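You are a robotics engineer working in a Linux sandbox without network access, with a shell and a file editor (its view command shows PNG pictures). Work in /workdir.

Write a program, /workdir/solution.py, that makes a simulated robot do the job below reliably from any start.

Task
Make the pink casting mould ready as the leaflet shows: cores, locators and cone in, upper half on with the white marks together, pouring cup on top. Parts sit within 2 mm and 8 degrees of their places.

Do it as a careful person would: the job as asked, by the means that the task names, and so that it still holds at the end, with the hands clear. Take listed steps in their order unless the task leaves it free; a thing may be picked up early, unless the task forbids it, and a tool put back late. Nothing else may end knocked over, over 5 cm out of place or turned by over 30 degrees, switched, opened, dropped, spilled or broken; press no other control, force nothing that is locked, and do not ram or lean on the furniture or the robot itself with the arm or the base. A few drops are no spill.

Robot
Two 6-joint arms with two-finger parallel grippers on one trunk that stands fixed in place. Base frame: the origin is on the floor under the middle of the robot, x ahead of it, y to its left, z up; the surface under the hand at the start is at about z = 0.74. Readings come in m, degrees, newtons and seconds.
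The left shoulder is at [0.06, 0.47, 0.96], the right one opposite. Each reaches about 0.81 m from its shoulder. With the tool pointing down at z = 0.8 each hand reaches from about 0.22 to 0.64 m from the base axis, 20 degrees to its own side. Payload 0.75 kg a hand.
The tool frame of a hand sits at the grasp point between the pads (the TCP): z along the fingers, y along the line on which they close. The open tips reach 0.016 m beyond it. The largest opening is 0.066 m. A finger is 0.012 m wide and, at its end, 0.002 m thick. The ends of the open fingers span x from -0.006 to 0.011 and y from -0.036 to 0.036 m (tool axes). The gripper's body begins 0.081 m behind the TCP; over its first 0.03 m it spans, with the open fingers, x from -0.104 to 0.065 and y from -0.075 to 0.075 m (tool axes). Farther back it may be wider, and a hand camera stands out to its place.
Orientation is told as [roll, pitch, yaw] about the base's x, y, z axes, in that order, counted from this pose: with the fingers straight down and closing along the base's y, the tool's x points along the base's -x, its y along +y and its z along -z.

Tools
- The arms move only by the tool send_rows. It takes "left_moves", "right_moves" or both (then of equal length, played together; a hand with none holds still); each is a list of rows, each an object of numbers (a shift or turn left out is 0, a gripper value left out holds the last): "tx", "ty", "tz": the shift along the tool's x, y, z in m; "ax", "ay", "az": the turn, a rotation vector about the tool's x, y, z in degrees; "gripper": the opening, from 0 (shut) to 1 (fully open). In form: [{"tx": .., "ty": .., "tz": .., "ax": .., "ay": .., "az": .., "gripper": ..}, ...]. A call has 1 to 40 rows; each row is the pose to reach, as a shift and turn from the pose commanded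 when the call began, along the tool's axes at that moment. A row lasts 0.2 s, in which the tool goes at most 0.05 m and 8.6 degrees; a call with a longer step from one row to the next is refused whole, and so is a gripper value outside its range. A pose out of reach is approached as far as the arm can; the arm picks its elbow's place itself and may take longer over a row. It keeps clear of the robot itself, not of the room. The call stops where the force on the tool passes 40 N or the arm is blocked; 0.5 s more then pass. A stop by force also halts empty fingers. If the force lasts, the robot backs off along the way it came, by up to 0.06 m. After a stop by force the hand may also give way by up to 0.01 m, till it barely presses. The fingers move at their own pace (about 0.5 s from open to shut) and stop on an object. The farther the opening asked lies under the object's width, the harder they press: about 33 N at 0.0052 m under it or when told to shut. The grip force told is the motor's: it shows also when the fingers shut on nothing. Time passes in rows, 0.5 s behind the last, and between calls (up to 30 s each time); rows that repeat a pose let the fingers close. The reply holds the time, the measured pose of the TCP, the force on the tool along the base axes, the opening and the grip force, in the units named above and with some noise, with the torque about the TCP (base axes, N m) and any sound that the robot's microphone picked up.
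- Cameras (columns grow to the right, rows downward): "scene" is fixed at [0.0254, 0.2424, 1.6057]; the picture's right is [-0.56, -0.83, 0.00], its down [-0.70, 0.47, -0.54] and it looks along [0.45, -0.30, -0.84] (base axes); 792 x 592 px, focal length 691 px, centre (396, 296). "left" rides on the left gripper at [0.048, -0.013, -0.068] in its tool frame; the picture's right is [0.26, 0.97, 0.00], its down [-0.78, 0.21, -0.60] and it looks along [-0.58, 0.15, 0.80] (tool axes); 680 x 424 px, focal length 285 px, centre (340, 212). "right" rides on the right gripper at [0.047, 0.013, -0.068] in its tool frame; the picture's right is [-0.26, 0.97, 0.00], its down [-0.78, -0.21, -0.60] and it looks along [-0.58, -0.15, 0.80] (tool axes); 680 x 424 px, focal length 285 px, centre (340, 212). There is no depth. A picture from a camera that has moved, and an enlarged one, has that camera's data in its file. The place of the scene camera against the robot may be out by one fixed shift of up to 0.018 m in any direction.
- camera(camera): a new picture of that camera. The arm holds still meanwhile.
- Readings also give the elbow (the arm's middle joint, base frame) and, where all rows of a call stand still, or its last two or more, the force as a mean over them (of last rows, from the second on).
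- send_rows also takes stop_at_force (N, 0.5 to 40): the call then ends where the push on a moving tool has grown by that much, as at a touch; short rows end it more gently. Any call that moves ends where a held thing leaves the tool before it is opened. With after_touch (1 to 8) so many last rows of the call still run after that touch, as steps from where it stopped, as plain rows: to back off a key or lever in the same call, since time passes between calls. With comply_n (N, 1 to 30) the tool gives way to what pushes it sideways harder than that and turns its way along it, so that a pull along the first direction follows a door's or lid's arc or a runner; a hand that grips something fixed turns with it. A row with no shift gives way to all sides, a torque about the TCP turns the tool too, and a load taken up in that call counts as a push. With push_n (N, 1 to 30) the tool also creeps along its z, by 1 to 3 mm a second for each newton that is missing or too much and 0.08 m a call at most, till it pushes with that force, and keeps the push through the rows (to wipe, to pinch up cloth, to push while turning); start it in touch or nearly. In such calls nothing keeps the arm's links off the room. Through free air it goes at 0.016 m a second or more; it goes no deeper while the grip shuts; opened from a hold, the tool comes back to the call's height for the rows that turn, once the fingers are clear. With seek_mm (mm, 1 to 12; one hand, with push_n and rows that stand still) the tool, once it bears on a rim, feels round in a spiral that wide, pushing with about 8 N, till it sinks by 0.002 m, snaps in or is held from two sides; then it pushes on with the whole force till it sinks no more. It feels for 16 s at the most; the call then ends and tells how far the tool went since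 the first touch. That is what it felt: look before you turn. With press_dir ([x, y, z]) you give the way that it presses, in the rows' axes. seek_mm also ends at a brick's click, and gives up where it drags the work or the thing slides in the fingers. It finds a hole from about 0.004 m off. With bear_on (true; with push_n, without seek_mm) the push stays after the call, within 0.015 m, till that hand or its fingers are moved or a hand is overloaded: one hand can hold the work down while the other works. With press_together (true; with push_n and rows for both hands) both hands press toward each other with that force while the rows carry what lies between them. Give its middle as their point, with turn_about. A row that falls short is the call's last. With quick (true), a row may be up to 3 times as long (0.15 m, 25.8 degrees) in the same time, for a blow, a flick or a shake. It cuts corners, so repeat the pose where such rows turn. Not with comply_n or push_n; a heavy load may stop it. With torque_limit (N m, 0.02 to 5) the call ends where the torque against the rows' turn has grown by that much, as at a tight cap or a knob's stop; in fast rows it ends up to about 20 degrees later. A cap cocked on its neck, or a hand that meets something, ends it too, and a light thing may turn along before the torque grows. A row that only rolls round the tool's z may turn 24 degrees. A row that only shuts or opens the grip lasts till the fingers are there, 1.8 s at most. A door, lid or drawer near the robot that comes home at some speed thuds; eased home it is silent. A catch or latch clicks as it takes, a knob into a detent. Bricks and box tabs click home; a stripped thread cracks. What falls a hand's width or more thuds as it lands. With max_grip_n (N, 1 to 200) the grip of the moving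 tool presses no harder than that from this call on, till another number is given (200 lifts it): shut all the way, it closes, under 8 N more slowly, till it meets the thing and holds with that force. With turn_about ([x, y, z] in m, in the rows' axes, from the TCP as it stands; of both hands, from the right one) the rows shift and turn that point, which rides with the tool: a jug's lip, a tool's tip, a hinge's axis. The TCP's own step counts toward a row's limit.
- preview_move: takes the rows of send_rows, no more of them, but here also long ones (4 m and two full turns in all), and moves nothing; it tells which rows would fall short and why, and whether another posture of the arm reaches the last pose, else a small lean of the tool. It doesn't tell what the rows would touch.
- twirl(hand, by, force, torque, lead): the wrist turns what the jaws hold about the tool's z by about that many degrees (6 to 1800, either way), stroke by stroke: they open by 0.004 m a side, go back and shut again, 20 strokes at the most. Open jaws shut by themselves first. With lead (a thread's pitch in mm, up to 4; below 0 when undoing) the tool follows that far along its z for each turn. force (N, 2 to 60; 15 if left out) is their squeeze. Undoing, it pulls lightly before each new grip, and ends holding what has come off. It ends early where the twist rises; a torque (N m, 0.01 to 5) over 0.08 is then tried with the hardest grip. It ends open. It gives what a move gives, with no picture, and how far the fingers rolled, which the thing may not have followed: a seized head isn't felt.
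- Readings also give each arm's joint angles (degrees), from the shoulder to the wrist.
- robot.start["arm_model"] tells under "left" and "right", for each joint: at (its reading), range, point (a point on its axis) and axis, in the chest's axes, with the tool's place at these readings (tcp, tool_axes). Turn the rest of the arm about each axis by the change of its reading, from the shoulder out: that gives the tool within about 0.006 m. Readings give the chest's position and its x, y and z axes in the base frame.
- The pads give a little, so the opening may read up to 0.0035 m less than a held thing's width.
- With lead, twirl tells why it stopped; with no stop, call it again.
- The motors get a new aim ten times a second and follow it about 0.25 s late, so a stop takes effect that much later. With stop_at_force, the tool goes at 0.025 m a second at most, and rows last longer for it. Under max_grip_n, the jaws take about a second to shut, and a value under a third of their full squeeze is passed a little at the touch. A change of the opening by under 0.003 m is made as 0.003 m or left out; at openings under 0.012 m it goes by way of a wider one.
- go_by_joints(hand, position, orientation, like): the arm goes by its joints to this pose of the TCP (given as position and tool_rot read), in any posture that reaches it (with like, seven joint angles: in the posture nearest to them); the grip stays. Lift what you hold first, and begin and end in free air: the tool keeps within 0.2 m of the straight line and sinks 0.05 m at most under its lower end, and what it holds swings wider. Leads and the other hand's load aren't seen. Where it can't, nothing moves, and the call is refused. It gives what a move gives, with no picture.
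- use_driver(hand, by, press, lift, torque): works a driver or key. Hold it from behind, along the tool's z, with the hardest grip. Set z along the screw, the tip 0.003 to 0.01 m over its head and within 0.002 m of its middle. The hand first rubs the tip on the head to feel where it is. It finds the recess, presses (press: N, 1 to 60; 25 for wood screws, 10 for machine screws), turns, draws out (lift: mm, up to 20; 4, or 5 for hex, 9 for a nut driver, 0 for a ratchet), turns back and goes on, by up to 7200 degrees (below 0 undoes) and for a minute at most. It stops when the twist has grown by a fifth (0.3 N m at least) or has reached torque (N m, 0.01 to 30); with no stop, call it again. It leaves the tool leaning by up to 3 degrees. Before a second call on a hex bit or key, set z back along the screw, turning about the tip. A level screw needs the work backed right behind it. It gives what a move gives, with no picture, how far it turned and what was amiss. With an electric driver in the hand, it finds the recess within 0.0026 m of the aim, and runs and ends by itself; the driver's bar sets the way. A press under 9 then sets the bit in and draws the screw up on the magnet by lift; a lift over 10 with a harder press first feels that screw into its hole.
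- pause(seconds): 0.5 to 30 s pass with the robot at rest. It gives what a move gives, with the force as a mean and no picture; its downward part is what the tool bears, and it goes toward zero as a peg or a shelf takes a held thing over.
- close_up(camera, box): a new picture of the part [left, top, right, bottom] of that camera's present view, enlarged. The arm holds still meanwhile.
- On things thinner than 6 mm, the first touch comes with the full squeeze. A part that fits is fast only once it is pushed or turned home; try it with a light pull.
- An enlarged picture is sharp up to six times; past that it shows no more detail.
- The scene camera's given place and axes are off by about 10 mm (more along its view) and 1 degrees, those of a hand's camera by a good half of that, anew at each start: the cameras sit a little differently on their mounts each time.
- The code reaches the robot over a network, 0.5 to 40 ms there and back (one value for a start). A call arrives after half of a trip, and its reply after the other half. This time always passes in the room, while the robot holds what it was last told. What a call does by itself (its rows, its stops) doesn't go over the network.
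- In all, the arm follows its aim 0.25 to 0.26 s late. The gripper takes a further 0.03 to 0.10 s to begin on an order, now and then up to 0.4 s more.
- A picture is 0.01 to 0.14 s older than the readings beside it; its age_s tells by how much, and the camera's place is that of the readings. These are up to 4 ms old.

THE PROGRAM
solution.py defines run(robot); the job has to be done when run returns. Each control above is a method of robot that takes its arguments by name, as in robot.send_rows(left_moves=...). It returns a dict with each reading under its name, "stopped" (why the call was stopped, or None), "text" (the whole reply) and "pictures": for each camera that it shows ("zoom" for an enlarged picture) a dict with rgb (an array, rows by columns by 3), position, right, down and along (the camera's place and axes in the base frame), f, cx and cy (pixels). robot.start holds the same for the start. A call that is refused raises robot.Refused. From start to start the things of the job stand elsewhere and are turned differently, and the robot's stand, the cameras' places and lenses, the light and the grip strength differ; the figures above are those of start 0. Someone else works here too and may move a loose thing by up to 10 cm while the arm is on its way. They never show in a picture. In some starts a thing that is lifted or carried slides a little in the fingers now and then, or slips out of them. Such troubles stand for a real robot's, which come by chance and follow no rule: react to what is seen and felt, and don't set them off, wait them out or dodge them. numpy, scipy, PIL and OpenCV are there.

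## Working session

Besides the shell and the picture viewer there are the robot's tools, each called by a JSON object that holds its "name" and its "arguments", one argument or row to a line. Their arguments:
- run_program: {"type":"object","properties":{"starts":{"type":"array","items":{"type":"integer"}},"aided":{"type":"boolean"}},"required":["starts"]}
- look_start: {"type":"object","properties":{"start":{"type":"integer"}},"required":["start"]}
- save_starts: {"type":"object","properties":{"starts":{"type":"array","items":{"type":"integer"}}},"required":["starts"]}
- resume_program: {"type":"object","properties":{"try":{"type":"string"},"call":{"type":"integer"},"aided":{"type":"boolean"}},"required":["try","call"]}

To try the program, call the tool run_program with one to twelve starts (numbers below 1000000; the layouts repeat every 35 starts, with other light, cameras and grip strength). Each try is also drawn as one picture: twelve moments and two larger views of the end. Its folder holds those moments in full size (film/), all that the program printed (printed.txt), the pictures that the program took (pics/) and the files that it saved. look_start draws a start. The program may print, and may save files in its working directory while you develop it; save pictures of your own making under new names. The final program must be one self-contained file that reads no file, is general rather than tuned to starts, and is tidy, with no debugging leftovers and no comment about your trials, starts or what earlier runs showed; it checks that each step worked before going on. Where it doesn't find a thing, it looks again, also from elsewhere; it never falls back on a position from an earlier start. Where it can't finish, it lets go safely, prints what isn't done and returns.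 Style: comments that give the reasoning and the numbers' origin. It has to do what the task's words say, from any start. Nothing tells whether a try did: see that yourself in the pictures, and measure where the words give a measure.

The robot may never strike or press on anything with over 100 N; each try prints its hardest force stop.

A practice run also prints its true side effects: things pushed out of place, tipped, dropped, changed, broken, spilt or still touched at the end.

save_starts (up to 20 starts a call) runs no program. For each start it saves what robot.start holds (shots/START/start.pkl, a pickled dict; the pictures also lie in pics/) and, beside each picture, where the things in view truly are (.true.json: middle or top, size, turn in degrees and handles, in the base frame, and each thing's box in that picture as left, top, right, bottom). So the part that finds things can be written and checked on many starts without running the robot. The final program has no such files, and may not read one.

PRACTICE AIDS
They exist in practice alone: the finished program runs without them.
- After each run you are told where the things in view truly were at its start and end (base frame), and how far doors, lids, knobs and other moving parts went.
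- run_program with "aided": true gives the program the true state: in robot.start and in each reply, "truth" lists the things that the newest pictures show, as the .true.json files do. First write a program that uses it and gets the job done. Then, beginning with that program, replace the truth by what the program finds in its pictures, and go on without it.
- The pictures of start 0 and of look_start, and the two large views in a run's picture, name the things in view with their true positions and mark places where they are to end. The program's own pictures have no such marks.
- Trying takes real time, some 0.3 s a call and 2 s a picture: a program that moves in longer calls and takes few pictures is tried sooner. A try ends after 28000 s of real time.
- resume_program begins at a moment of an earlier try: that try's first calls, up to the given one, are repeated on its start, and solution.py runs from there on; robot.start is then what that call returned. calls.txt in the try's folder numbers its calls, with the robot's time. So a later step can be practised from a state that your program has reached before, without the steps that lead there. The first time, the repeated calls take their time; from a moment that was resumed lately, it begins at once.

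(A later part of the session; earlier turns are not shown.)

```bash
cd /workdir && wc -l src/*.py && cat src/d_arm.py
```

```text
   179 src/a_geometry.py
   162 src/b_shapes.py
   341 src/c_vision.py
   175 src/c_wparts.py
   331 src/d_arm.py
   237 src/e_space.py
   205 src/f_plan.py
   384 src/g_scene.py
   314 src/h_job.py
  2328 total


# ---------------------------------------------------------------------------
# Calibration. The hands truly lie some millimetres and degrees from where they
# are read, so each sight of the lower half corrects a model of the arm (a Kalman
# filter): a shift of its base, an offset of each joint, and one of the hand.
# ---------------------------------------------------------------------------

# The hand's frame lies between the fingertips, which the robot's description puts here.
TIPS_FROM_TCP = shift(3, 0, 16.5)
# How far each term may be off: together "some millimetres and 2 to 6 degrees", as described.
ARM_DOUBT = [5, 5, 5, 1, 1.5, 1.5, 3, 3, 1, 1, 1, 1, 1, 5]
MOULD_DOUBT = [300, 300, 90]


class Calibration:
    """The state holds 14 numbers for each arm, then x, y and heading of the lower half."""

    def __init__(self):
        self.state = np.zeros(31)
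        self.doubt = np.diag(np.array(ARM_DOUBT * 2 + MOULD_DOUBT, float)**2)

    @staticmethod
    def terms(side, state):
        own = state[..., :14] if side == "left" else state[..., 14:28]
        offsets = np.concatenate([own[..., 3:8], 0 * own[..., :1]], -1)
        return shift_to(own[..., :3]), offsets, TIPS_FROM_TCP @ nudged(np.eye(4), own[..., 8:])

    def hand(self, side, angles, state=None):
        base, offsets, tips = self.terms(side, self.state if state is None else state)
        return base @ tcp_of(side, angles + offsets) @ tips

    def angles(self, side, hand):
        base, offsets, tips = self.terms(side, self.state)
        return angles_of(side, inverse(base) @ hand @ inverse(tips)) - offsets

    def mould(self, state=None):
        x, y, turn = (self.state if state is None else state)[..., 28:].T
        return shift(x, y, MOULD_TOP) @ about(Z, turn)

    def release_mould(self, frame):
        """The lower half may have moved: start its place afresh from this frame."""
        self.state[28:] = [*origin(frame)[:2], heading(frame[:3, X])]
        self.doubt[28:], self.doubt[:, 28:] = 0, 0
        self.doubt[28:, 28:] = np.diag(np.array(MOULD_DOUBT, float)**2)

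    def learn(self, side, angles, mould, spread):
        """Take in a sight of the lower half; False if it can't have stayed where it was."""
        seen = inverse(self.hand(side, angles)) @ mould
        # The arm is not quite rigid: 0.4 mm and 0.15 degrees are left over in any such model.
        loose = 0.4 + 0.002 * length(origin(seen))
        noise = 0.3 * spread + np.diag([loose**2] * 3 + [0.15**2] * 3)
        state = self.state
        for _ in range(3):
            tried = state + np.vstack([np.zeros(31), 0.01 * np.eye(31)])
            misses = step_between(self.mould(tried), self.hand(side, angles, tried) @ seen)
            slopes = (misses[1:] - misses[0]).T / 0.01
            miss = misses[0] + slopes @ (self.state - state)
            weight = np.linalg.inv(slopes @ self.doubt @ slopes.T + noise)
            gain = self.doubt @ slopes.T @ weight
            state = self.state - gain @ miss
        # Six terms of noise add up to about 6; 45 is far beyond chance.
        if miss @ weight @ miss > 45:
            return False
        self.state, self.doubt = state, self.doubt - gain @ slopes @ self.doubt
        self.doubt[:28, :28] += np.diag((0.01 * np.array(ARM_DOUBT * 2))**2)
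        return True


# ---------------------------------------------------------------------------
# Moving an arm
# ---------------------------------------------------------------------------

WIDEST_GAP = 66.0
# The scatter of a reading of the TCP, and that of an angle which is rounded to 0.1 degrees.
TCP_NOISE, ROUNDING_NOISE = [0.08, 0.08, 0.08, 0.05, 0.05, 0.05], 0.03
# A soft joint with friction rests short of its command by so many degrees:
#   a + b * own + c * load + way * (d + e * |own + load / 2|) + ripple.
# own and load are the torques of the arm's weight and of what it holds, and way is the sign of its
# last motion. These values are typical of the difference between command and reading; each move
# refines them.
USUAL_LAG = [[0.0, 0.00, 0.00, 0.15, 0.00, 0],
             [-0.4, -0.16, -0.28, 0.20, 0.14, 0],
             [0.0, -0.10, -0.28, 0.15, 0.08, 0],
             [0.0, -0.70, -0.80, 0.15, 0.00, 0],
             [0.0, -0.70, -0.80, 0.22, 0.00, 0],
             [0.0, 0.00, 0.00, 0.22, 0.00, 0]]
LAG_DOUBT = [0.2, 0.05, 0.08, 0.1, 0.03, 0.2]
# Steps under these angles, about 0.2 mm at the fingertips, are lost in the friction.
STILL = np.array([0.025, 0.04, 0.05, 0.05, 0.05, 0.2])
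SHOULDER = np.eye(6)[1]
# Weights for a fine correction, in mm2 to the square degree: the wrist is to do most of it.
RELUCTANCE = [4, 0, 2, 0.05, 0.05, 1000]


class Blocked(Exception):
    """The arm was stopped on its way."""


def usual_mount(side):
    """The hand camera's place in the hand's frame, as the robot's description gives it."""
    sign = 1 if side == "left" else -1
    right, along = unit(np.array([[0.256 * sign, 0.967, 0], [-0.576, 0.153 * sign, 0.803]]))
    down = unit(np.cross(along, right))
    axes = np.stack([np.cross(down, along), down, along], -1)
    return inverse(TIPS_FROM_TCP) @ frame_of([47.3, -12.6 * sign, -68], axes)


class Arm:
    def __init__(self, robot, side, calibration):
        self.robot, self.side, self.calibration = robot, side, calibration
        self.mount = usual_mount(side)
        self.lag = np.array(USUAL_LAG, float)
        self.lag_doubt = np.tile(np.diag(LAG_DOUBT)**2, (6, 1, 1))
        self.way = np.zeros(6)
        self.load = 0.0
        self.read(robot.start)
        self.aim = self.angles

    def read(self, reply):
        """The joint readings are rounded to 0.1 degrees; the finer TCP reading refines them."""
        side, self.reply = self.side, reply
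        self.gap = 1000 * reply[f"{side}_finger_gap"]
        turn = Rotation.from_euler("xyz", reply[f"{side}_tool_rot"], degrees=True).as_matrix()
        tcp = frame_of(1000 * np.array(reply[f"{side}_position"]), turn) @ FINGERS_DOWN
        # The third of the seven readings is a blank, and the elbow's is 90 at a right angle.
        angles = np.delete(reply[f"{side}_joint angles"], 2) - [0, 0, 90, 0, 0, 0]
        angles = angles * JOINT_SIGNS[side]
        near = tcp_of(side, angles + np.vstack([np.zeros(6), 0.01 * np.eye(6)]))
        misses = step_between(tcp, near) / TCP_NOISE
        slopes = (misses[1:] - misses[0]) / 0.01
        certainty = slopes @ slopes.T + np.eye(6) / ROUNDING_NOISE**2
        self.angles = angles - np.linalg.solve(certainty, slopes @ misses[0])

    @property
    def hand(self):
        return self.calibration.hand(self.side, self.angles)

    def angles_for(self, hand):
        return self.calibration.angles(self.side, hand)

    def restate_aim(self):
        """Command the aim absolutely, since rows only shift a command that can't be read."""
        tcp = tcp_of(self.side, self.aim) @ inverse(FINGERS_DOWN)
        turn = Rotation.from_matrix(tcp[:3, :3]).as_euler("xyz", degrees=True)
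        try:
            self.read(self.robot.go_by_joints(
                hand=self.side, position=(origin(tcp) / 1000).tolist(), orientation=turn.tolist(),
                like=self.reply[f"{self.side}_joint angles"]))
        except self.robot.Refused:
            self.aim = self.aim_for(self.angles, self.way)
        else:
            self.check_stop()

    def check_stop(self):
        """After a stop the robot takes the measured pose for its command."""
        if self.reply["stopped"]:
            self.aim = self.angles
            raise Blocked(self.reply["stopped"])

    def lag_terms(self, angles, way):
        own = gravity_torques(self.side, angles, 0.0)
        load, one = gravity_torques(self.side, angles, self.load) - own, np.ones_like(own)
        return np.stack([one, own, load, way * one, way * abs(own + load / 2), one], -1)

    def aim_for(self, angles, way):
        return angles + (self.lag_terms(angles, way) * self.lag).sum(-1)

    def forget_ripple(self, steps):
        """The friction's ripple is local: what is known of it fades over some degrees of travel."""
        kept = np.exp(-abs(steps).sum(0) / 5 - 0.1)
        self.lag[:, -1] *= kept
        self.lag_doubt[:, -1] *= kept[:, None]
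        self.lag_doubt[:, :, -1] *= kept[:, None]
        self.lag_doubt[:, -1, -1] += (1 - kept**2) * LAG_DOUBT[-1]**2

    def learn_lag(self, moved):
        terms = self.lag_terms(self.angles, self.way)
        misses = self.aim - self.aim_for(self.angles, self.way)
        # A joint that stuck tells something only if it was pulled harder than thought needed.
        telling = (moved * self.way > 0.05) | (misses * self.way > 0)
        for joint in np.flatnonzero(telling & (abs(misses).max() < 2.5)):
            doubt, term = self.lag_doubt[joint], terms[joint]
            gain = doubt @ term / (term @ doubt @ term + 0.1**2)
            self.lag[joint] += gain * misses[joint].clip(-0.8, 0.8)
            doubt -= np.outer(gain, term @ doubt)

    def send(self, aims, gap=None):
        """Command these joint angles one after the other, in rows within the robot's limits."""
        rows = []
        # A row may go 50 mm and 8.6 degrees; a way that is straight in the joints is a bit longer.
        for start, end in zip([self.aim, *aims], aims):
            step = step_between(tcp_of(self.side, start), tcp_of(self.side, end))
            count = int(max(length(step[:3]) / 44, length(step[3:]) / 7.6)) + 1
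            rows += list(np.linspace(start, end, count + 1)[1:])
        # 20 rows turn the tool by less than half a turn, which keeps their rotation vectors unique.
        for first in range(0, len(rows), 20):
            part = np.array(rows[first:first + 20])
            tools = inverse(tcp_of(self.side, self.aim)) @ tcp_of(self.side, part)
            steps = step_between(np.eye(4), tools) / [1000, 1000, 1000, 1, 1, 1]
            moves = [dict(zip(("tx", "ty", "tz", "ax", "ay", "az"), row)) for row in steps.tolist()]
            if gap is not None:
                moves[0]["gripper"] = float(np.clip(gap / WIDEST_GAP, 0, 1))
            self.read(self.robot.send_rows(**{f"{self.side}_moves": moves}))
            self.aim = part[-1]
            self.check_stop()

    def follow(self, path, gap=None, free=True):
        """Go along these joint angles, with each command ahead of its joint by the lag.

        A joint that is to stay is commanded to the middle of its friction, where it sticks.
        """
        before = self.angles
        steps = np.diff(np.vstack([before, path]), axis=0)
        ways = np.sign(steps) * (abs(steps).sum(0) > STILL)
        self.way = ways[-1]
        self.forget_ripple(steps)
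        aims = self.aim_for(path, ways)
        self.send([*aims, aims[-1]], gap)
        if free:
            self.learn_lag(self.angles - before)

    def slopes(self, point):
        """How far this point of the hand's frame goes for a degree of each joint."""
        near = self.calibration.hand(self.side, self.angles + 0.01 * np.eye(6))
        return (carry(near, point[None])[:, 0] - carry(self.hand, point[None])).T / 0.01

    def settle(self, hand, tolerance, tries):
        """Correct till the fingertips are within the tolerance sideways, twice that in height."""
        for _ in range(tries):
            miss = origin(hand) - origin(self.hand)
            if length(miss * [1, 1, 0.5]) < tolerance:
                return
            # The three big joints alone make up for a small error of the wrist.
            slopes = self.slopes(np.zeros(3))[:, :3]
            step = np.linalg.solve(slopes.T @ slopes + 0.05 * np.eye(3), slopes.T @ miss)
            self.follow((self.angles + np.r_[step, 0, 0, 0])[None])

    def straight(self, start, end, pace):
        """Joint angles along the straight way between two poses of the hand, `pace` mm apart."""
        step = step_between(start, end)
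        count = int(max(length(step[:3]) / pace, length(step[3:]) / 5)) + 1
        return self.angles_for(nudged(start, np.linspace(0, 1, count + 1)[1:, None] * step))

    def line(self, hand, pace, free=True):
        self.follow(self.straight(self.hand, hand, pace), free=free)

    def swung_up(self, hand, height):
        """The pose from which the shoulder alone lowers the hand by so much into this one."""
        reach = length((origin(hand) - SHOULDERS[self.side])[:2])
        angles = self.angles_for(hand) - np.degrees(height / reach) * SHOULDER
        return self.calibration.hand(self.side, angles)

    def swing_in(self, foot, mouth):
        """Lead this point of the hand's frame into the mouth of a hole.

        Joints that start together break loose at different times, which throws the hand a
        millimetre or two off its line. So the light wrist joints take aim first, and then the
        shoulder alone swings the point 4 mm deep into the hole.
        """
        for tries_left in range(3, -1, -1):
            slopes, miss = self.slopes(foot), mouth - carry(self.hand, foot[None])[0]
            step = np.linalg.solve(slopes.T @ slopes + np.diag(RELUCTANCE), slopes.T @ miss)
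            swing = step * SHOULDER
            if length(slopes @ swing - miss) < 0.45 or not tries_left:
                break
            self.follow((self.angles + step - swing)[None])
        sink = -SHOULDER / slopes[Z, 1]
        self.follow(self.angles + np.linspace(0.25, 1, 4)[:, None] * (swing + 4 * sink), free=False)
        # The shoulder may have stuck short, or a chamfer may need a firmer push.
        if carry(self.hand, foot[None])[0, Z] > mouth[Z] - 2.3:
            self.send([self.aim + 3 * sink] * 2)

    def press(self, **how):
        """Let the robot push straight down by itself. It tells the end of a search as a stop."""
        self.send([self.aim_for(self.angles + 0.2 * SHOULDER, SHOULDER)])
        down = DOWN @ tcp_of(self.side, self.aim)[:3, :3]
        moves = {f"{self.side}_moves": [{}] * 4}
        self.read(self.robot.send_rows(**moves, press_dir=down.tolist(), **how))
        self.aim = self.aim_for(self.angles, SHOULDER)
        self.restate_aim()

    def grip(self, gap):
        self.send([self.aim], gap)

    def view_from(self, hand, picture=None):
        """What the camera sees with the hand in this pose, the fingers masked."""
        view = View(picture or self.robot.start["pictures"][self.side], hand @ self.mount)
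        for side in (-1, 1):
            corners = carry(hand, finger(side, self.gap, 75).reshape(-1, 3))
            view.hide(corners, 0.8 * view.scale(origin(hand)))
        return view

    def picture(self, point=None, size=None):
        """A new view; with a point, enlarged to `size` mm around it."""
        if point is None:
            reply = self.robot.camera(camera=self.side)
            return self.view_from(self.hand, reply["pictures"][self.side])
        whole = self.view_from(self.hand)
        frame = np.array(whole.free.shape[::-1], float)
        half = frame / 2 * np.clip(size * whole.scale(point) / frame[1], 1 / 6, 1)
        middle = np.clip(whole.pixels(point), half, frame - half)
        box = np.r_[middle - half, middle + half].clip(0, np.tile(frame, 2))
        reply = self.robot.close_up(camera=self.side, box=box.tolist())
        return self.view_from(self.hand, reply["pictures"]["zoom"])

    def find_mount(self):
        """Find the open fingertips in the hand's own picture, which tells where the camera sits.

        Gives how well their silhouettes fit, and that mount.
        """
        view = self.picture(origin(self.hand), 80)
        view.place, view.free[:] = usual_mount(self.side), 1
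        tips = Assembly([Solid(finger(side, self.gap, 16), 0.8) for side in (-1, 1)])
        bright = view.rgb.max(-1).clip(55, 100).astype(float)

        def likeness(frame):
            shares = []
            for side in (-1, 1):
                whole, tip = (carry(frame, finger(side, self.gap, back).reshape(-1, 3))
                              for back in (75, 1))
                near = view.cover(tip, 5 * view.scale(origin(frame))) > 0
                shares.append(correlation(bright[near], 1.0 - view.cover(whole)[near]))
            return np.mean(shares)

        frames = [fit_solid(tips, shift(x, y, z), [view], np.eye(6)[:3] * 3, 2)[0]
                  for x, y, z in zip(*grid([-8, 0, 8], [-8, 0, 8], [-8, 0, 8]))]
        fits = [fit_solid(tips, frame, [view], np.diag([1, 1, 1, 0.4, 0.4, 0.4]), 5, 0.6)
                for frame in sorted(frames, key=likeness)[-6:]]
        frame, _ = max(fits, key=lambda fit: fit[1] + likeness(fit[0]))
        return likeness(frame), inverse(frame) @ view.place
```

```bash
cd /workdir && cat src/e_space.py
```

```text
# ---------------------------------------------------------------------------
# The bench, mapped from above in cells of 2 mm
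# ---------------------------------------------------------------------------

MAP_CORNER = np.array([0.0, -800.0])
MAP_POINTS = np.dstack([*np.meshgrid(np.arange(0, 1000, 2.0), np.arange(-800, 800, 2.0)),
                        np.zeros((800, 500))])
BOARD_CORNERS = np.array([[-120, -335, 0], [120, -335, 0], [120, 335, 0], [-120, 335, 0.0]])
# The wooden ring for the cup, in the board's frame.
CUP_RING = np.array([70, 280, 14]) + 21 * level(np.arange(0, 360, 20.0))
CLOTH_TOP, LEAFLET_TOP = 800.0, 1000.0


def cells_of(points):
    return ((np.asarray(points)[..., :2] - MAP_CORNER) / 2).round().astype(np.int32)


def cells_near(point, radius):
    return length((MAP_POINTS - point)[..., :2]) < radius


def mapped(view, image, height):
    """The picture laid out on the map at this height; zero beyond 50 degrees from plumb."""
    pixels = view.pixels(MAP_POINTS + [0, 0, height]).astype(np.float32)
    laid = cv2.remap(image, pixels, None, cv2.INTER_NEAREST)
    laid[~cells_near(view.eye, 1.2 * (view.eye[Z] - height))] = 0
    return laid


def small(mask, area):
    """The patches of a map's mask that are under so many square millimetres."""
    _, numbers, stats, _ = cv2.connectedComponentsWithStats(mask.astype(np.uint8))
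    return mask & (4 * stats[:, cv2.CC_STAT_AREA] < area)[numbers]


class HeightMap:
    """How high things stand."""

    def __init__(self, heights):
        self.heights = np.array(heights, np.float32)

    def add(self, corners, margin=0.0):
        """Raise the ground under the hull of these points to the highest of them."""
        mask = np.zeros(self.heights.shape, np.uint8)
        hull = cv2.convexHull(cells_of(corners))
        cv2.fillConvexPoly(mask, hull, 1)
        if margin >= 2:
            cv2.polylines(mask, [hull], True, 1, int(margin))
        np.maximum(self.heights, np.float32(corners[:, Z].max()), out=self.heights, where=mask > 0)

    def at(self, points):
        cells = cells_of(points).clip(0, [499, 799])
        return self.heights[cells[..., 1], cells[..., 0]]

    def clearance(self, hands, points):
        """For each pose of the hand, how far its lowest point stays above what is under it."""
        placed = carry(hands, points)
        return (placed[..., Z] - self.at(placed)).min(-1)


def find_board(views):
    """The frame of the board, which lies square on the bench, from the edges that lie in wood."""
    edges, counts = np.zeros((2, 800, 500), np.float32)
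    for view in views:
        wood = shrunk(mapped(view, colours(view), BOARD_TOP) == WOOD, 2.5)
        shades = np.log(mapped(view, blurred(view.rgb, 0.8), BOARD_TOP).astype(np.float32) + 20)
        along_y, along_x = ((slope**2).sum(-1) for slope in np.gradient(shades, axis=(0, 1)))
        edges += wood * (along_x - along_y) / (blurred(along_x + along_y, 2.5) + 0.03**2)
        counts += wood
    template = np.zeros((336, 121), np.float32)
    template[:, [0, -1]], template[[0, -1]] = 1, -1
    scores = cv2.matchTemplate(edges / (counts + 1), template, cv2.TM_CCORR)
    column, row = cv2.minMaxLoc(scores)[3]
    return shift_to(MAP_POINTS[row, column] - BOARD_CORNERS[0] + [0, 0, BOARD_TOP])


class Bench:
    """What the wide pictures have shown: bare wood, things in the way, and likely parts."""

    def __init__(self):
        self.board = None
        self.wood, self.bare = np.zeros((2, 800, 500), bool)
        self.cloth_votes, self.part_votes = np.zeros((2, 800, 500), np.float32)
        self.upper_half_at = None
        # Till it is mapped, all is taken to be as high as the cup, with the leaflet at the back.
        self.fixed = self.with_robot(np.where(MAP_POINTS[..., X] > 690, LEAFLET_TOP, CLOTH_TOP))

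    @staticmethod
    def with_robot(heights):
        """The plate that carries the arms ends at x = 185 and z = 815; the arms shun it too."""
        return np.where(MAP_POINTS[..., X] < 200, np.maximum(heights, 830), heights)

    def take_in(self, views, mould):
        """Update the map from these views, in which the known parts are masked."""
        odd, pink, seen = np.zeros((3, 800, 500), np.float32)
        for view in views:
            labels = colours(view)
            on_table = mapped(view, labels, 746)
            self.wood |= on_table == WOOD
            self.cloth_votes += 2.0 * np.isin(on_table, (BRASS, OTHER)) - (on_table != UNSEEN)
            # For a part that lies on it, the lower half with its white mark is just more ground.
            on_mould = view.cover(carry(mould @ shift(z=-MOULD_THICKNESS), DISC.corners), 1) > 0
            mark = np.vstack([WHITE_MARK, WHITE_MARK + [12, 0, -MOULD_THICKNESS]])
            on_mark = view.cover(carry(mould, mark), 2 * view.scale(origin(mould))) > 0
            labels[on_mould & (labels == PINK) | on_mark & (labels != UNSEEN)] = WOOD
            laid = mapped(view, labels, 762)
            # Paper and cloth are pale and large; a cone's top is 700 mm2 and the cup 3000 at most.
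            pale = small(np.isin(laid, (WHITE, PINK, BRASS)), 1500) & (laid != PINK)
            patches = small(opened(pale | np.isin(laid, (DARK, GREY, OTHER)), 1.25), 5000)
            shown = shrunk(laid != UNSEEN, 3.5)
            odd += patches & shown
            pink += (laid == PINK) & shown
            seen += shown
        self.note_halves(mould, pink / (seen + 0.5))
        self.bare = self.wood & ~small(self.wood, 50000)
        if self.board is None:
            self.board = find_board(views)
        self.fixed = self.with_robot(self.standing())
        amid_wood = ((blurred(self.bare.astype(np.float32), 15) - 0.35) / 0.35).clip(0, 1)
        self.part_votes = blurred(odd, 1.5) / (blurred(seen, 1.5) + 1) * amid_wood

    def note_halves(self, mould, pink):
        """Find the upper half roughly. What is under the halves counts as wood."""
        disc = cv2.resize(DISC_PICTURE, (101, 101), interpolation=cv2.INTER_AREA)
        _, share, _, (column, row) = cv2.minMaxLoc(cv2.filter2D(pink, -1, disc / disc.sum()))
        self.upper_half_at = MAP_POINTS[row, column] + [0, 0, MOULD_TOP] if share > 0.35 else None
        for middle in (origin(mould), self.upper_half_at):
            if middle is not None:
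                self.wood |= cells_near(middle, MOULD_RADIUS + 6)

    def standing(self):
        """Heights of the board and of all that is wider than the cup and never showed wood."""
        x, y, _ = np.moveaxis(MAP_POINTS - origin(self.board), -1, 0)
        things = grown(shrunk(~self.bare, 18), 20) & ~self.bare & (x > x[self.bare].min() + 15)
        # The rim of a cloth may lack votes, but nothing tall is that thin.
        no_cloth = things & (blurred(self.cloth_votes, 8) <= 0) & (x > 125)
        tall = grown(shrunk(no_cloth, 9), 14) & things
        # Behind the board stands the leaflet, which leans back by 30 degrees; then comes a bin.
        foot = cv2.erode(np.where(tall, x, 999).min(1, keepdims=True), np.ones((25, 1)))
        leaflet = (TABLE_TOP + 4 + 1.8 * (x - foot)).clip(max=LEAFLET_TOP)
        slope = np.where(y < 260, leaflet, LEAFLET_TOP)
        ground = HeightMap(np.select([tall, things], [slope, CLOTH_TOP], TABLE_TOP))
        ground.add(carry(self.board, BOARD_CORNERS), 2)
        ground.add(carry(self.board, CUP_RING), 3)
        return ground.heights

    def likely_parts(self, least):
        """Points with at least these votes for a part, the best first."""
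        votes, points = self.part_votes.copy(), []
        while votes.max() > least and len(points) < 30:
            points.append(MAP_POINTS[np.unravel_index(votes.argmax(), votes.shape)] + [0, 0, 762])
            votes[cells_near(points[-1], 17)] = 0
        return points

    def in_ring(self, point):
        return length((point - carry(self.board, CUP_RING).mean(0))[:2]) < 15

    def dismiss(self, point, radius):
        self.part_votes[cells_near(point, radius)] = 0

    def free_spots(self, ground, kind):
        """Points to set a part down on: flat, bare as far as the fingers reach, and well apart."""
        spots = []
        for height in (BOARD_TOP, TABLE_TOP):
            room = shrunk(self.bare & (ground.heights == height), max(34, kind.radius + 4) / 2)
            for point in MAP_POINTS[::5, ::5][room[::5, ::5]] + [0, 0, height]:
                near = abs(point[Y]) < 330 + kind.radius and point[X] < 600
                if near and all(length(point - spot) > 65 for spot in spots):
                    spots.append(point)
        return np.array(spots).reshape(-1, 3)


# ---------------------------------------------------------------------------
# Keeping the hand clear
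# ---------------------------------------------------------------------------


def hand_points(gap):
    """Points on the fingers, the camera and the gripper's body, in the hand's frame."""
    points = []
    for side in (-1, 1):
        for back in (1e-3, 5, 10, 16, 24, 34, 46, 60, 78):
            ring = finger(side, gap, back)[0]
            points += [ring, (ring + np.roll(ring, 1, 0)) / 2]
    # The robot's description gives the body's extent; the camera is a 36 mm cube at its place.
    points.append(np.stack(grid(np.linspace(-45, 62, 6), np.linspace(-75, 75, 9), [-97]), -1))
    points.append(np.stack(grid([30, 45, 60], np.linspace(-32, 32, 5), [-78]), -1))
    points.append(np.stack(grid([-107, -85, -65], [-30, -10, 10, 30], [-110, -135]), -1))
    return np.concatenate(points)


def strain(angles, slack=0.0):
    """A cost that grows as a posture nears a joint's limit; infinite within `slack` of it."""
    room = np.minimum(angles - LOWEST_ANGLES, HIGHEST_ANGLES - angles)
    cost = (((15 - room).clip(0) / 15)**2).sum(-1)
    return np.where((room > slack).all(-1), cost, np.inf)


def travel(arm, hand, ground, gap=None, held=None):
    """Go to a pose by the joints, which avoids the wrist's singularity, lifted where needed."""
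    goal = arm.angles_for(hand)
    points = np.concatenate([hand_points(arm.gap), hand_points(arm.gap if gap is None else gap)])
    if held is not None:
        points = np.concatenate([points, held.skin])
    # On its way the hand strays sideways by up to 5 mm, and sags by up to half of the 18 mm kept.
    strays = np.r_[np.eye(3), -np.eye(3)] * [5, 5, 0]
    points = np.concatenate([points + stray for stray in strays])
    step = step_between(arm.hand, hand)
    count = int(max(length(step[:3]) / 8, abs(goal - arm.angles).max() / 2)) + 2
    hands = arm.calibration.hand(arm.side, np.linspace(arm.angles, goal, count))
    # A ramp of 8 mm a step on both sides of each lift keeps the way smooth.
    apart = abs(np.arange(count) - np.arange(count)[:, None])
    lifts = (18 - ground.clearance(hands, points) - 8 * (apart - 1).clip(0)).max(1)
    lifted = shift(z=np.where(lifts > 2, lifts, 0)) @ hands
    kept = np.r_[np.arange(1, count - 1)[::3 if held is None else 2], count - 1]
    rise = arm.straight(hands[0], lifted[0], 30) if lifts[0] > 2 else []
    descent = arm.straight(lifted[-1], hand, 20) if lifts[-1] > 2 else []
    arm.follow(np.array([*rise, *arm.angles_for(lifted[kept]), *descent]), gap)
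    # Friction explains a degree at most. More means that the robot has altered the command.
    if abs(arm.angles - goal).max() > 2.5:
        arm.restate_aim()
        arm.follow(goal[None])


def viewpoints(arm, target, distance, ground):
    """Poses that show the target just ahead of the fingertips: hands, sight lines and costs."""
    yaws, pitches = grid(np.arange(0, 360, 15.0), np.arange(-30, 61, 10.0))
    hands = hand_frame(np.zeros(3), yaws, pitches)
    sights = hands[:, :3, :3] @ unit([8, 0, 0] - origin(arm.mount))
    hands = shift_to(target - distance * sights - hands[:, :3, :3] @ origin(arm.mount)) @ hands
    angles = arm.angles_for(hands)
    costs = strain(angles) + abs(angles - arm.angles).max(1) / 200
    room = np.min([ground.clearance(shift(x, y) @ hands, hand_points(WIDEST_GAP))
                   for x, y in ((8, 0), (-8, 0), (0, 8), (0, -8))], 0)
    return hands, sights, np.where(room > 12, costs, np.inf)
```

```bash
cd /workdir && cat src/g_scene.py
```

```text
# ---------------------------------------------------------------------------
# Looking: what is known of the bench, and how it is kept up to date
# ---------------------------------------------------------------------------

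# Each hand looks over its own half of the bench; one picture covers 400 mm from 300 mm up.
SURVEY_POINTS = [np.array([x, y, BOARD_TOP]) for row, y in enumerate((300, 110, -80, -300))
                 for x in (280, 430, 580)[::1 if row % 2 else -1]]
# An outline on the wood's grain alone scores about 0.15, a polished part 0.45 or more.
LEAST_SCORE = 0.28
# How far over its seat a part that misses its hole comes to rest.
ENTRIES = {CONE: 6, DROP: 10, ROUND: 9, LOCATOR: 6, UPPER: 13, CUP: 14}


class GivenUp(Exception):
    """The job can't be finished."""


class Part:
    def __init__(self, kind, frame):
        self.kind, self.frame = kind, frame

    def carried_by(self, frame):
        return Part(self.kind, frame @ self.frame)

    @property
    def middle(self):
        return carry(self.frame, self.kind.middle[None])[0]

    @property
    def corners(self):
        return carry(self.frame, self.kind.solid.corners)

    @property
    def blocks(self):
        return [carry(self.frame, block) for block in self.kind.blocks]

    def misfit(self, frame):
        """How far its foot, its top or its pointed side lies from where that frame has them."""
        kind = self.kind
        points = np.array([[0, 0, 0], [0, 0, kind.height], [-kind.radius * kind.keyed, 0, 0]])
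        return length(carry(variants(kind, self.frame), points) - carry(frame, points)).max(1).min()

    @property
    def skin(self):
        """Its corners, and points between them and its axis."""
        corners = self.kind.solid.corners
        return carry(self.frame, np.vstack([corners * [size, size, 1] for size in (1, 0.7, 0.35)]))

    def righted(self):
        """The part turned about its middle into the nearest resting pose."""
        frame, middle = self.frame, shift_to(self.kind.middle)
        turn = (self.kind.rest_of(frame, 180) - lean(frame)) * level(heading(frame[:3, Z]) + 90)
        return Part(self.kind, nudged(frame @ middle, np.r_[0, 0, 0, turn]) @ inverse(middle))

    def settled(self):
        """The part put exactly into the resting pose, and on the surface, that it is near to."""
        part = self.righted()
        drops = np.array([TABLE_TOP, BOARD_TOP, MOULD_TOP]) - part.corners[:, Z].min()
        drop = drops[abs(drops).argmin()]
        near = abs(drop) < 4 and self.kind.rest_of(self.frame) is not None
        return part.carried_by(shift(z=drop)) if near else self


def is_seated(part, views):
    """Whether these views, given in the lower half's frame, show the part in its seat."""
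    kind, seat = part.kind, part.frame
    top = part.corners[kind.solid.corners[:, Z] > kind.height - 2]
    tones = [pinkness(blurred(view.rgb, 0.7))[view.cover(top) & view.free > 0] for view in views]
    filled = min([(tone < 0).mean() for tone in tones if len(tone)], default=0) > 0.8
    solid = Above(kind.solid, ENTRIES[kind] + 1)
    _, home = fit_solid(solid, seat, views, spread_of(0.25, 0.3, 1, kind.keyed), 4, 0.6, 0.01)
    _, free = fit_solid(solid, shift(z=3) @ seat, views, spread_of(1, 3, 4, 3 * kind.keyed), 6, 0.6)
    # The freer fit always scores a little better, so it counts only if it does so clearly.
    return filled and home > max(free - 0.15, 0.65 if kind in (CONE, LOCATOR) else 0.25)


class Scene:
    def __init__(self, robot):
        self.calibration, self.bench = Calibration(), Bench()
        self.arms = [Arm(robot, side, self.calibration) for side in ("right", "left")]
        self.unparked = list(self.arms)
        self.calibrated = self.mould_found = self.mapped = False
        # Loose parts are given in the base's frame, seated ones in the lower half's.
        self.loose, self.seated = [], []
        self.chance = np.random.default_rng(0)

    @property
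    def mould(self):
        return self.calibration.mould()

    @property
    def closed(self):
        return not self.empty_seats(UPPER)

    @property
    def covered(self):
        """Whether the upper half lies on the lower one without being in its seat."""
        return any(length((part.middle - origin(self.mould))[:2]) < 2 * MOULD_RADIUS - 10
                   for part in self.lying_about(UPPER))

    def parts(self):
        return self.loose + [part.carried_by(self.mould) for part in self.seated]

    def is_empty(self, seat):
        return all(length(origin(seat) - origin(part.frame)) > 1 for part in self.seated)

    def empty_seats(self, kind):
        return [seat for seat in kind.seats if self.is_empty(seat)]

    def lying_about(self, kind):
        return [part for part in self.loose if part.kind is kind]

    def missing(self, kind):
        return max(len(self.empty_seats(kind)) - len(self.lying_about(kind)), 0)

    def ground(self, without=None):
        ground = HeightMap(self.bench.fixed)
        if self.mould_found:
            ground.add(carry(self.mould @ shift(z=-MOULD_THICKNESS), DISC.corners))
        for part in self.parts():
            if part is not without:
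                for block in part.blocks:
                    ground.add(block, 2)
        return ground

    def high_ground(self):
        """The ground for an empty hand that looks about: an unknown part may stand anywhere."""
        return HeightMap(np.maximum(self.ground().heights, 790))

    def park(self, arm):
        beside = hand_frame([380, 0.95 * SHOULDERS[arm.side][Y], 1000], 0.0, 0.0)
        travel(arm, beside, self.high_ground(), WIDEST_GAP)
        self.unparked.remove(arm)

    def use(self, arm):
        """Only one arm is over the bench at a time."""
        for other in list(self.unparked):
            if other is not arm:
                self.park(other)
        self.unparked = [arm]

    def arm_for(self, point):
        return min(self.arms, key=lambda arm: length(point - SHOULDERS[arm.side])
                   - 50 * (arm in self.unparked))

    def look_at(self, arm, point, distance, slant, others=(), postures=()):
        """Bring the camera to see the point, some degrees from plumb and unlike these other
        views and postures. False if the arm can't."""
        self.use(arm)
        ground = self.high_ground()
        hands, sights, costs = viewpoints(arm, point, distance, ground)
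        costs += ((angle_between(sights, DOWN) - slant) / 27)**2
        for view in others:
            costs += ((60 - angle_between(sights, point - view.eye)).clip(0) / 20)**2
        for angles in postures:
            costs += 3 * np.exp(-(length(arm.angles_for(hands) - angles) / 70)**2)
        # A little chance keeps a repeated look from being the very same.
        costs += self.chance.uniform(0, 0.3, len(costs))
        if np.isfinite(costs).any():
            travel(arm, hands[costs.argmin()], ground, WIDEST_GAP)
        return np.isfinite(costs).any()

    @staticmethod
    def masked(view, parts):
        view = copy.copy(view)
        for part in parts:
            for block in part.blocks:
                view.hide(block, 1.5 * view.scale(part.middle))
        return view

    def sight_mould(self, arm, view):
        """The lower half's frame as this view shows it, or None. Corrects the calibration."""
        if self.closed:
            return self.sight_closed_mould(view)
        found, before = None, arm.hand
        if self.mould_found:
            bare = self.masked(view, [part.carried_by(self.mould) for part in self.seated])
            found = track_engraving(bare, match_engraving(bare, self.mould, 20, (-3, 0, 3)))
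        if not (found and self.calibration.learn(arm.side, arm.angles, *found)):
            found = find_lower_half(view)
            if not found:
                return None
            # If the lower half has moved, the board with all that is on it may have done so too.
            self.mapped &= length(origin(found[0]) - origin(self.mould)) < 10
            self.calibration.release_mould(found[0])
            self.calibration.learn(arm.side, arm.angles, *found)
            self.mould_found = True
        view.place = arm.hand @ inverse(before) @ view.place
        return arm.hand @ inverse(before) @ found[0]

    def sight_closed_mould(self, view):
        """Once it is on, the upper half stands for the lower one."""
        guesses, neck = [self.mould], neck_pixel(view)
        if neck is not None:
            middle = view.on_plane(neck, MOULD_TOP + UPPER.height)
            guesses.append(shift(*(middle - origin(self.mould))[:2]) @ self.mould)
        fits = [fit_solid(DISC, guess, [view], spread_of(2, 1, 0), 6, 0.6) for guess in guesses]
        frame, score = max(fits, key=lambda fit: fit[1])
        if score < 0.45:
            return None
        self.calibration.release_mould(frame)
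        return frame

    def find_mould(self):
        """Look for the lower half where it was last, or else from the bench's middle outwards."""
        first = origin(self.mould) if self.mould_found else np.array([440, -40, MOULD_TOP])
        for point in [first, *sorted(SURVEY_POINTS, key=lambda point: length(point - first))]:
            arm = self.arm_for(point)
            if self.look_at(arm, point, 300, 0):
                if self.sight_mould(arm, arm.picture()) is not None:
                    return
        raise GivenUp("the lower half can't be found")

    def find_mount(self, arm):
        """The black fingertips may stand before something dark; then try over the bare board."""
        found = [arm.find_mount()]
        for point in SURVEY_POINTS[4:8]:
            if found[-1][0] < 0.8 and self.look_at(arm, point, 220, 20):
                found.append(arm.find_mount())
        arm.mount = max(found, key=lambda fit: fit[0])[1]

    def calibrate(self, arm):
        """Five sights of the lower half from unlike postures bring the model to about 0.5 mm."""
        postures = []
        for distance in (280, 200, 260, 200, 170, 300, 240, 200, 260):
            if len(postures) < 5 and self.look_at(arm, origin(self.mould), distance, 15,
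                                                  postures=postures):
                if self.sight_mould(arm, arm.picture()) is not None:
                    postures.append(arm.angles)
        if len(postures) < 3:
            self.find_mould()

    def prepare(self):
        for arm in self.arms:
            arm.restate_aim()
        for arm in self.arms:
            self.find_mount(arm)
        self.find_mould()
        for arm in self.arms:
            self.calibrate(arm)
        self.calibrated = True

    def map_bench(self):
        self.bench, self.loose = Bench(), []
        self.survey(SURVEY_POINTS)
        self.mapped = True

    def survey(self, points, least=0.25):
        """Map the bench around these points, and examine what may be a missing part."""
        views = []
        for point in points:
            arm = self.arm_for(point)
            if self.look_at(arm, point, 300, 0):
                views.append(arm.picture())
                if not self.closed and length(point - origin(self.mould)) < 150:
                    self.sight_mould(arm, views[-1])
        self.bench.take_in([self.masked(view, self.parts()) for view in views], self.mould)
        if self.missing(UPPER) and self.bench.upper_half_at is not None:
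            self.examine_upper_half(self.bench.upper_half_at)
        while True:
            count = sum(self.missing(kind) for kind in LEAFLET_ORDER if kind is not UPPER)
            points = self.bench.likely_parts(least)[:count]
            if not points:
                return
            hand = origin(self.unparked[0].hand)
            self.examine(min(points, key=lambda point: length(point - hand)))

    def search(self, kind, last_seen=None):
        """Look for a missing part: where it was last seen, then all over, each time less choosy."""
        if last_seen is not None and self.missing(kind):
            ring = last_seen * [1, 1, 0] + [0, 0, BOARD_TOP] + 70 * level(np.arange(0, 360, 90.0))
            self.survey(ring.clip([280, -330, 0], [580, 330, BOARD_TOP]))
        for least in (0.25, 0.18, 0.12):
            if self.missing(kind):
                offsets = self.chance.uniform(-40, 40, np.shape(SURVEY_POINTS)) * [1, 1, 0]
                self.survey(SURVEY_POINTS + offsets, least)

    def examine(self, point):
        """See from two sides what lies at the point, and note it if it is a part."""
        self.bench.dismiss(point, 17)
        arm, patches = self.arm_for(point), []
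        for _ in range(3):
            views = [patch.view for patch in patches]
            if len(views) < 2 and self.look_at(arm, point, 170, 32, views):
                patch = Patch(self.masked(arm.picture(point, 100), self.parts()), point)
                if not patch.area and not patches:
                    return
                if patch.area:
                    patches.append(patch)
                    point = meeting_point([seen.sight for seen in patches], point)
        if len(patches) < 2:
            return
        kind, frame, score = recognise(patches, point, self.ground())
        # The shadow in the cup's ring passes for a black locator, though for a poor one.
        shadow = kind is LOCATOR and self.bench.in_ring(point)
        if score > (2 if shadow else 1) * LEAST_SCORE:
            part = Part(kind, frame).settled()
            self.bench.dismiss(part.middle, 2 * kind.radius)
            self.note(part)

    def forget_near(self, point):
        self.loose = [part for part in self.loose if length(part.middle - point) > 10]

    def note(self, part):
        self.forget_near(part.middle)
        for seat in self.empty_seats(part.kind):
            if part.misfit(self.mould @ seat) < 2:
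                return self.seated.append(Part(part.kind, seat))
        self.loose.append(part)

    def examine_upper_half(self, point):
        """Find the upper half near the point. It lies flat on the lower one only in its seat."""
        arm, sights, neck = self.arm_for(point), [], np.r_[point[:2], MOULD_TOP + 30]
        for _ in range(5):
            if not self.look_at(arm, neck - [0, 0, 20], 260, 30, [view for view, _ in sights]):
                continue
            view = arm.picture(neck - [0, 0, 20], 250)
            pixel = neck_pixel(view)
            if pixel is None:
                continue
            sights.append((view, view.rays(pixel)))
            neck, views = meeting_point(sights, neck), [view for view, _ in sights]
            frame, score = upper_half_under(views, neck) if len(views) > 1 else (None, 0)
            frame = turned_to_mark(views, frame) if score > LEAST_SCORE else None
            if frame is not None:
                self.bench.dismiss(neck, MOULD_RADIUS)
                shifted, turned = step_between(self.mould, frame).reshape(2, 3)
                if abs(shifted[Z]) < 1.8 and lean(frame) < 1 and length(turned) < 10:
                    self.calibration.release_mould(frame)
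                    return self.seated.append(Part(UPPER, np.eye(4)))
                return self.loose.append(Part(UPPER, frame).settled())

    def inspect(self):
        """See from two sides or more which open seats are filled; False if some don't show."""
        kinds = [CUP] if self.closed else INSERTS
        parts = [Part(kind, seat) for kind in kinds for seat in kind.seats]
        middles, showings = np.array([part.middle for part in parts]), np.zeros(len(parts))
        point = carry(self.mould, middles).mean(0)
        arm, views, taken = self.arm_for(point), [], []
        for _ in range(4):
            if showings.min() < 2 and self.look_at(arm, point, 250, 35, taken):
                taken.append(arm.picture(point, 200))
                mould = self.sight_mould(arm, taken[-1])
                if mould is not None:
                    views.append(taken[-1].from_within(mould))
                    showings += views[-1].shows(middles)
        if not showings.all():
            self.find_mould()
            return False
        filled = [part for part in parts if is_seated(part, views)]
        doubtful = [part for part in parts if part not in filled and not self.is_empty(part.frame)]
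        hidden = [part for part in self.seated if self.closed and part.kind is not CUP]
        self.seated = hidden + filled
        for part in filled:
            self.forget_near(part.carried_by(self.mould).middle)
        for part in doubtful:
            self.examine(part.carried_by(self.mould).middle)
        return True

    def confirm(self, arm, part):
        """The part as a last look from just above shows it, or None if it has gone."""
        kind, resting = part.kind, part.kind.rest_of(part.frame) is not None
        view = arm.picture() if kind is UPPER else arm.picture(part.middle, 2 * kind.height + 20)
        freedom = spread_of(2, 0.5 if resting else 1.2, 0 if resting else 2,
                            0 if kind is UPPER or lean(part.frame) < 1 and not kind.keyed else 5)
        frame, score = fit_solid(kind.solid, part.frame, [view], freedom, 6, 0.6)
        if kind is not UPPER:
            patch = Patch(view, part.middle)
            score *= patch.area > 0 and patch.share_inside(kind, frame)**0.5
        return Part(kind, frame) if score > LEAST_SCORE else None

    def lose(self, part):
        """The part is not known to be where it was thought to be."""
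        self.loose = [other for other in self.loose if other is not part]
        if part.kind is UPPER:
            self.examine_upper_half(part.middle)
        else:
            if length((part.middle - origin(self.mould))[:2]) < MOULD_RADIUS:
                self.inspect()
            if all(length(other.middle - part.middle) > 6 for other in self.parts()):
                self.examine(part.middle)
        self.search(part.kind, part.middle)
```

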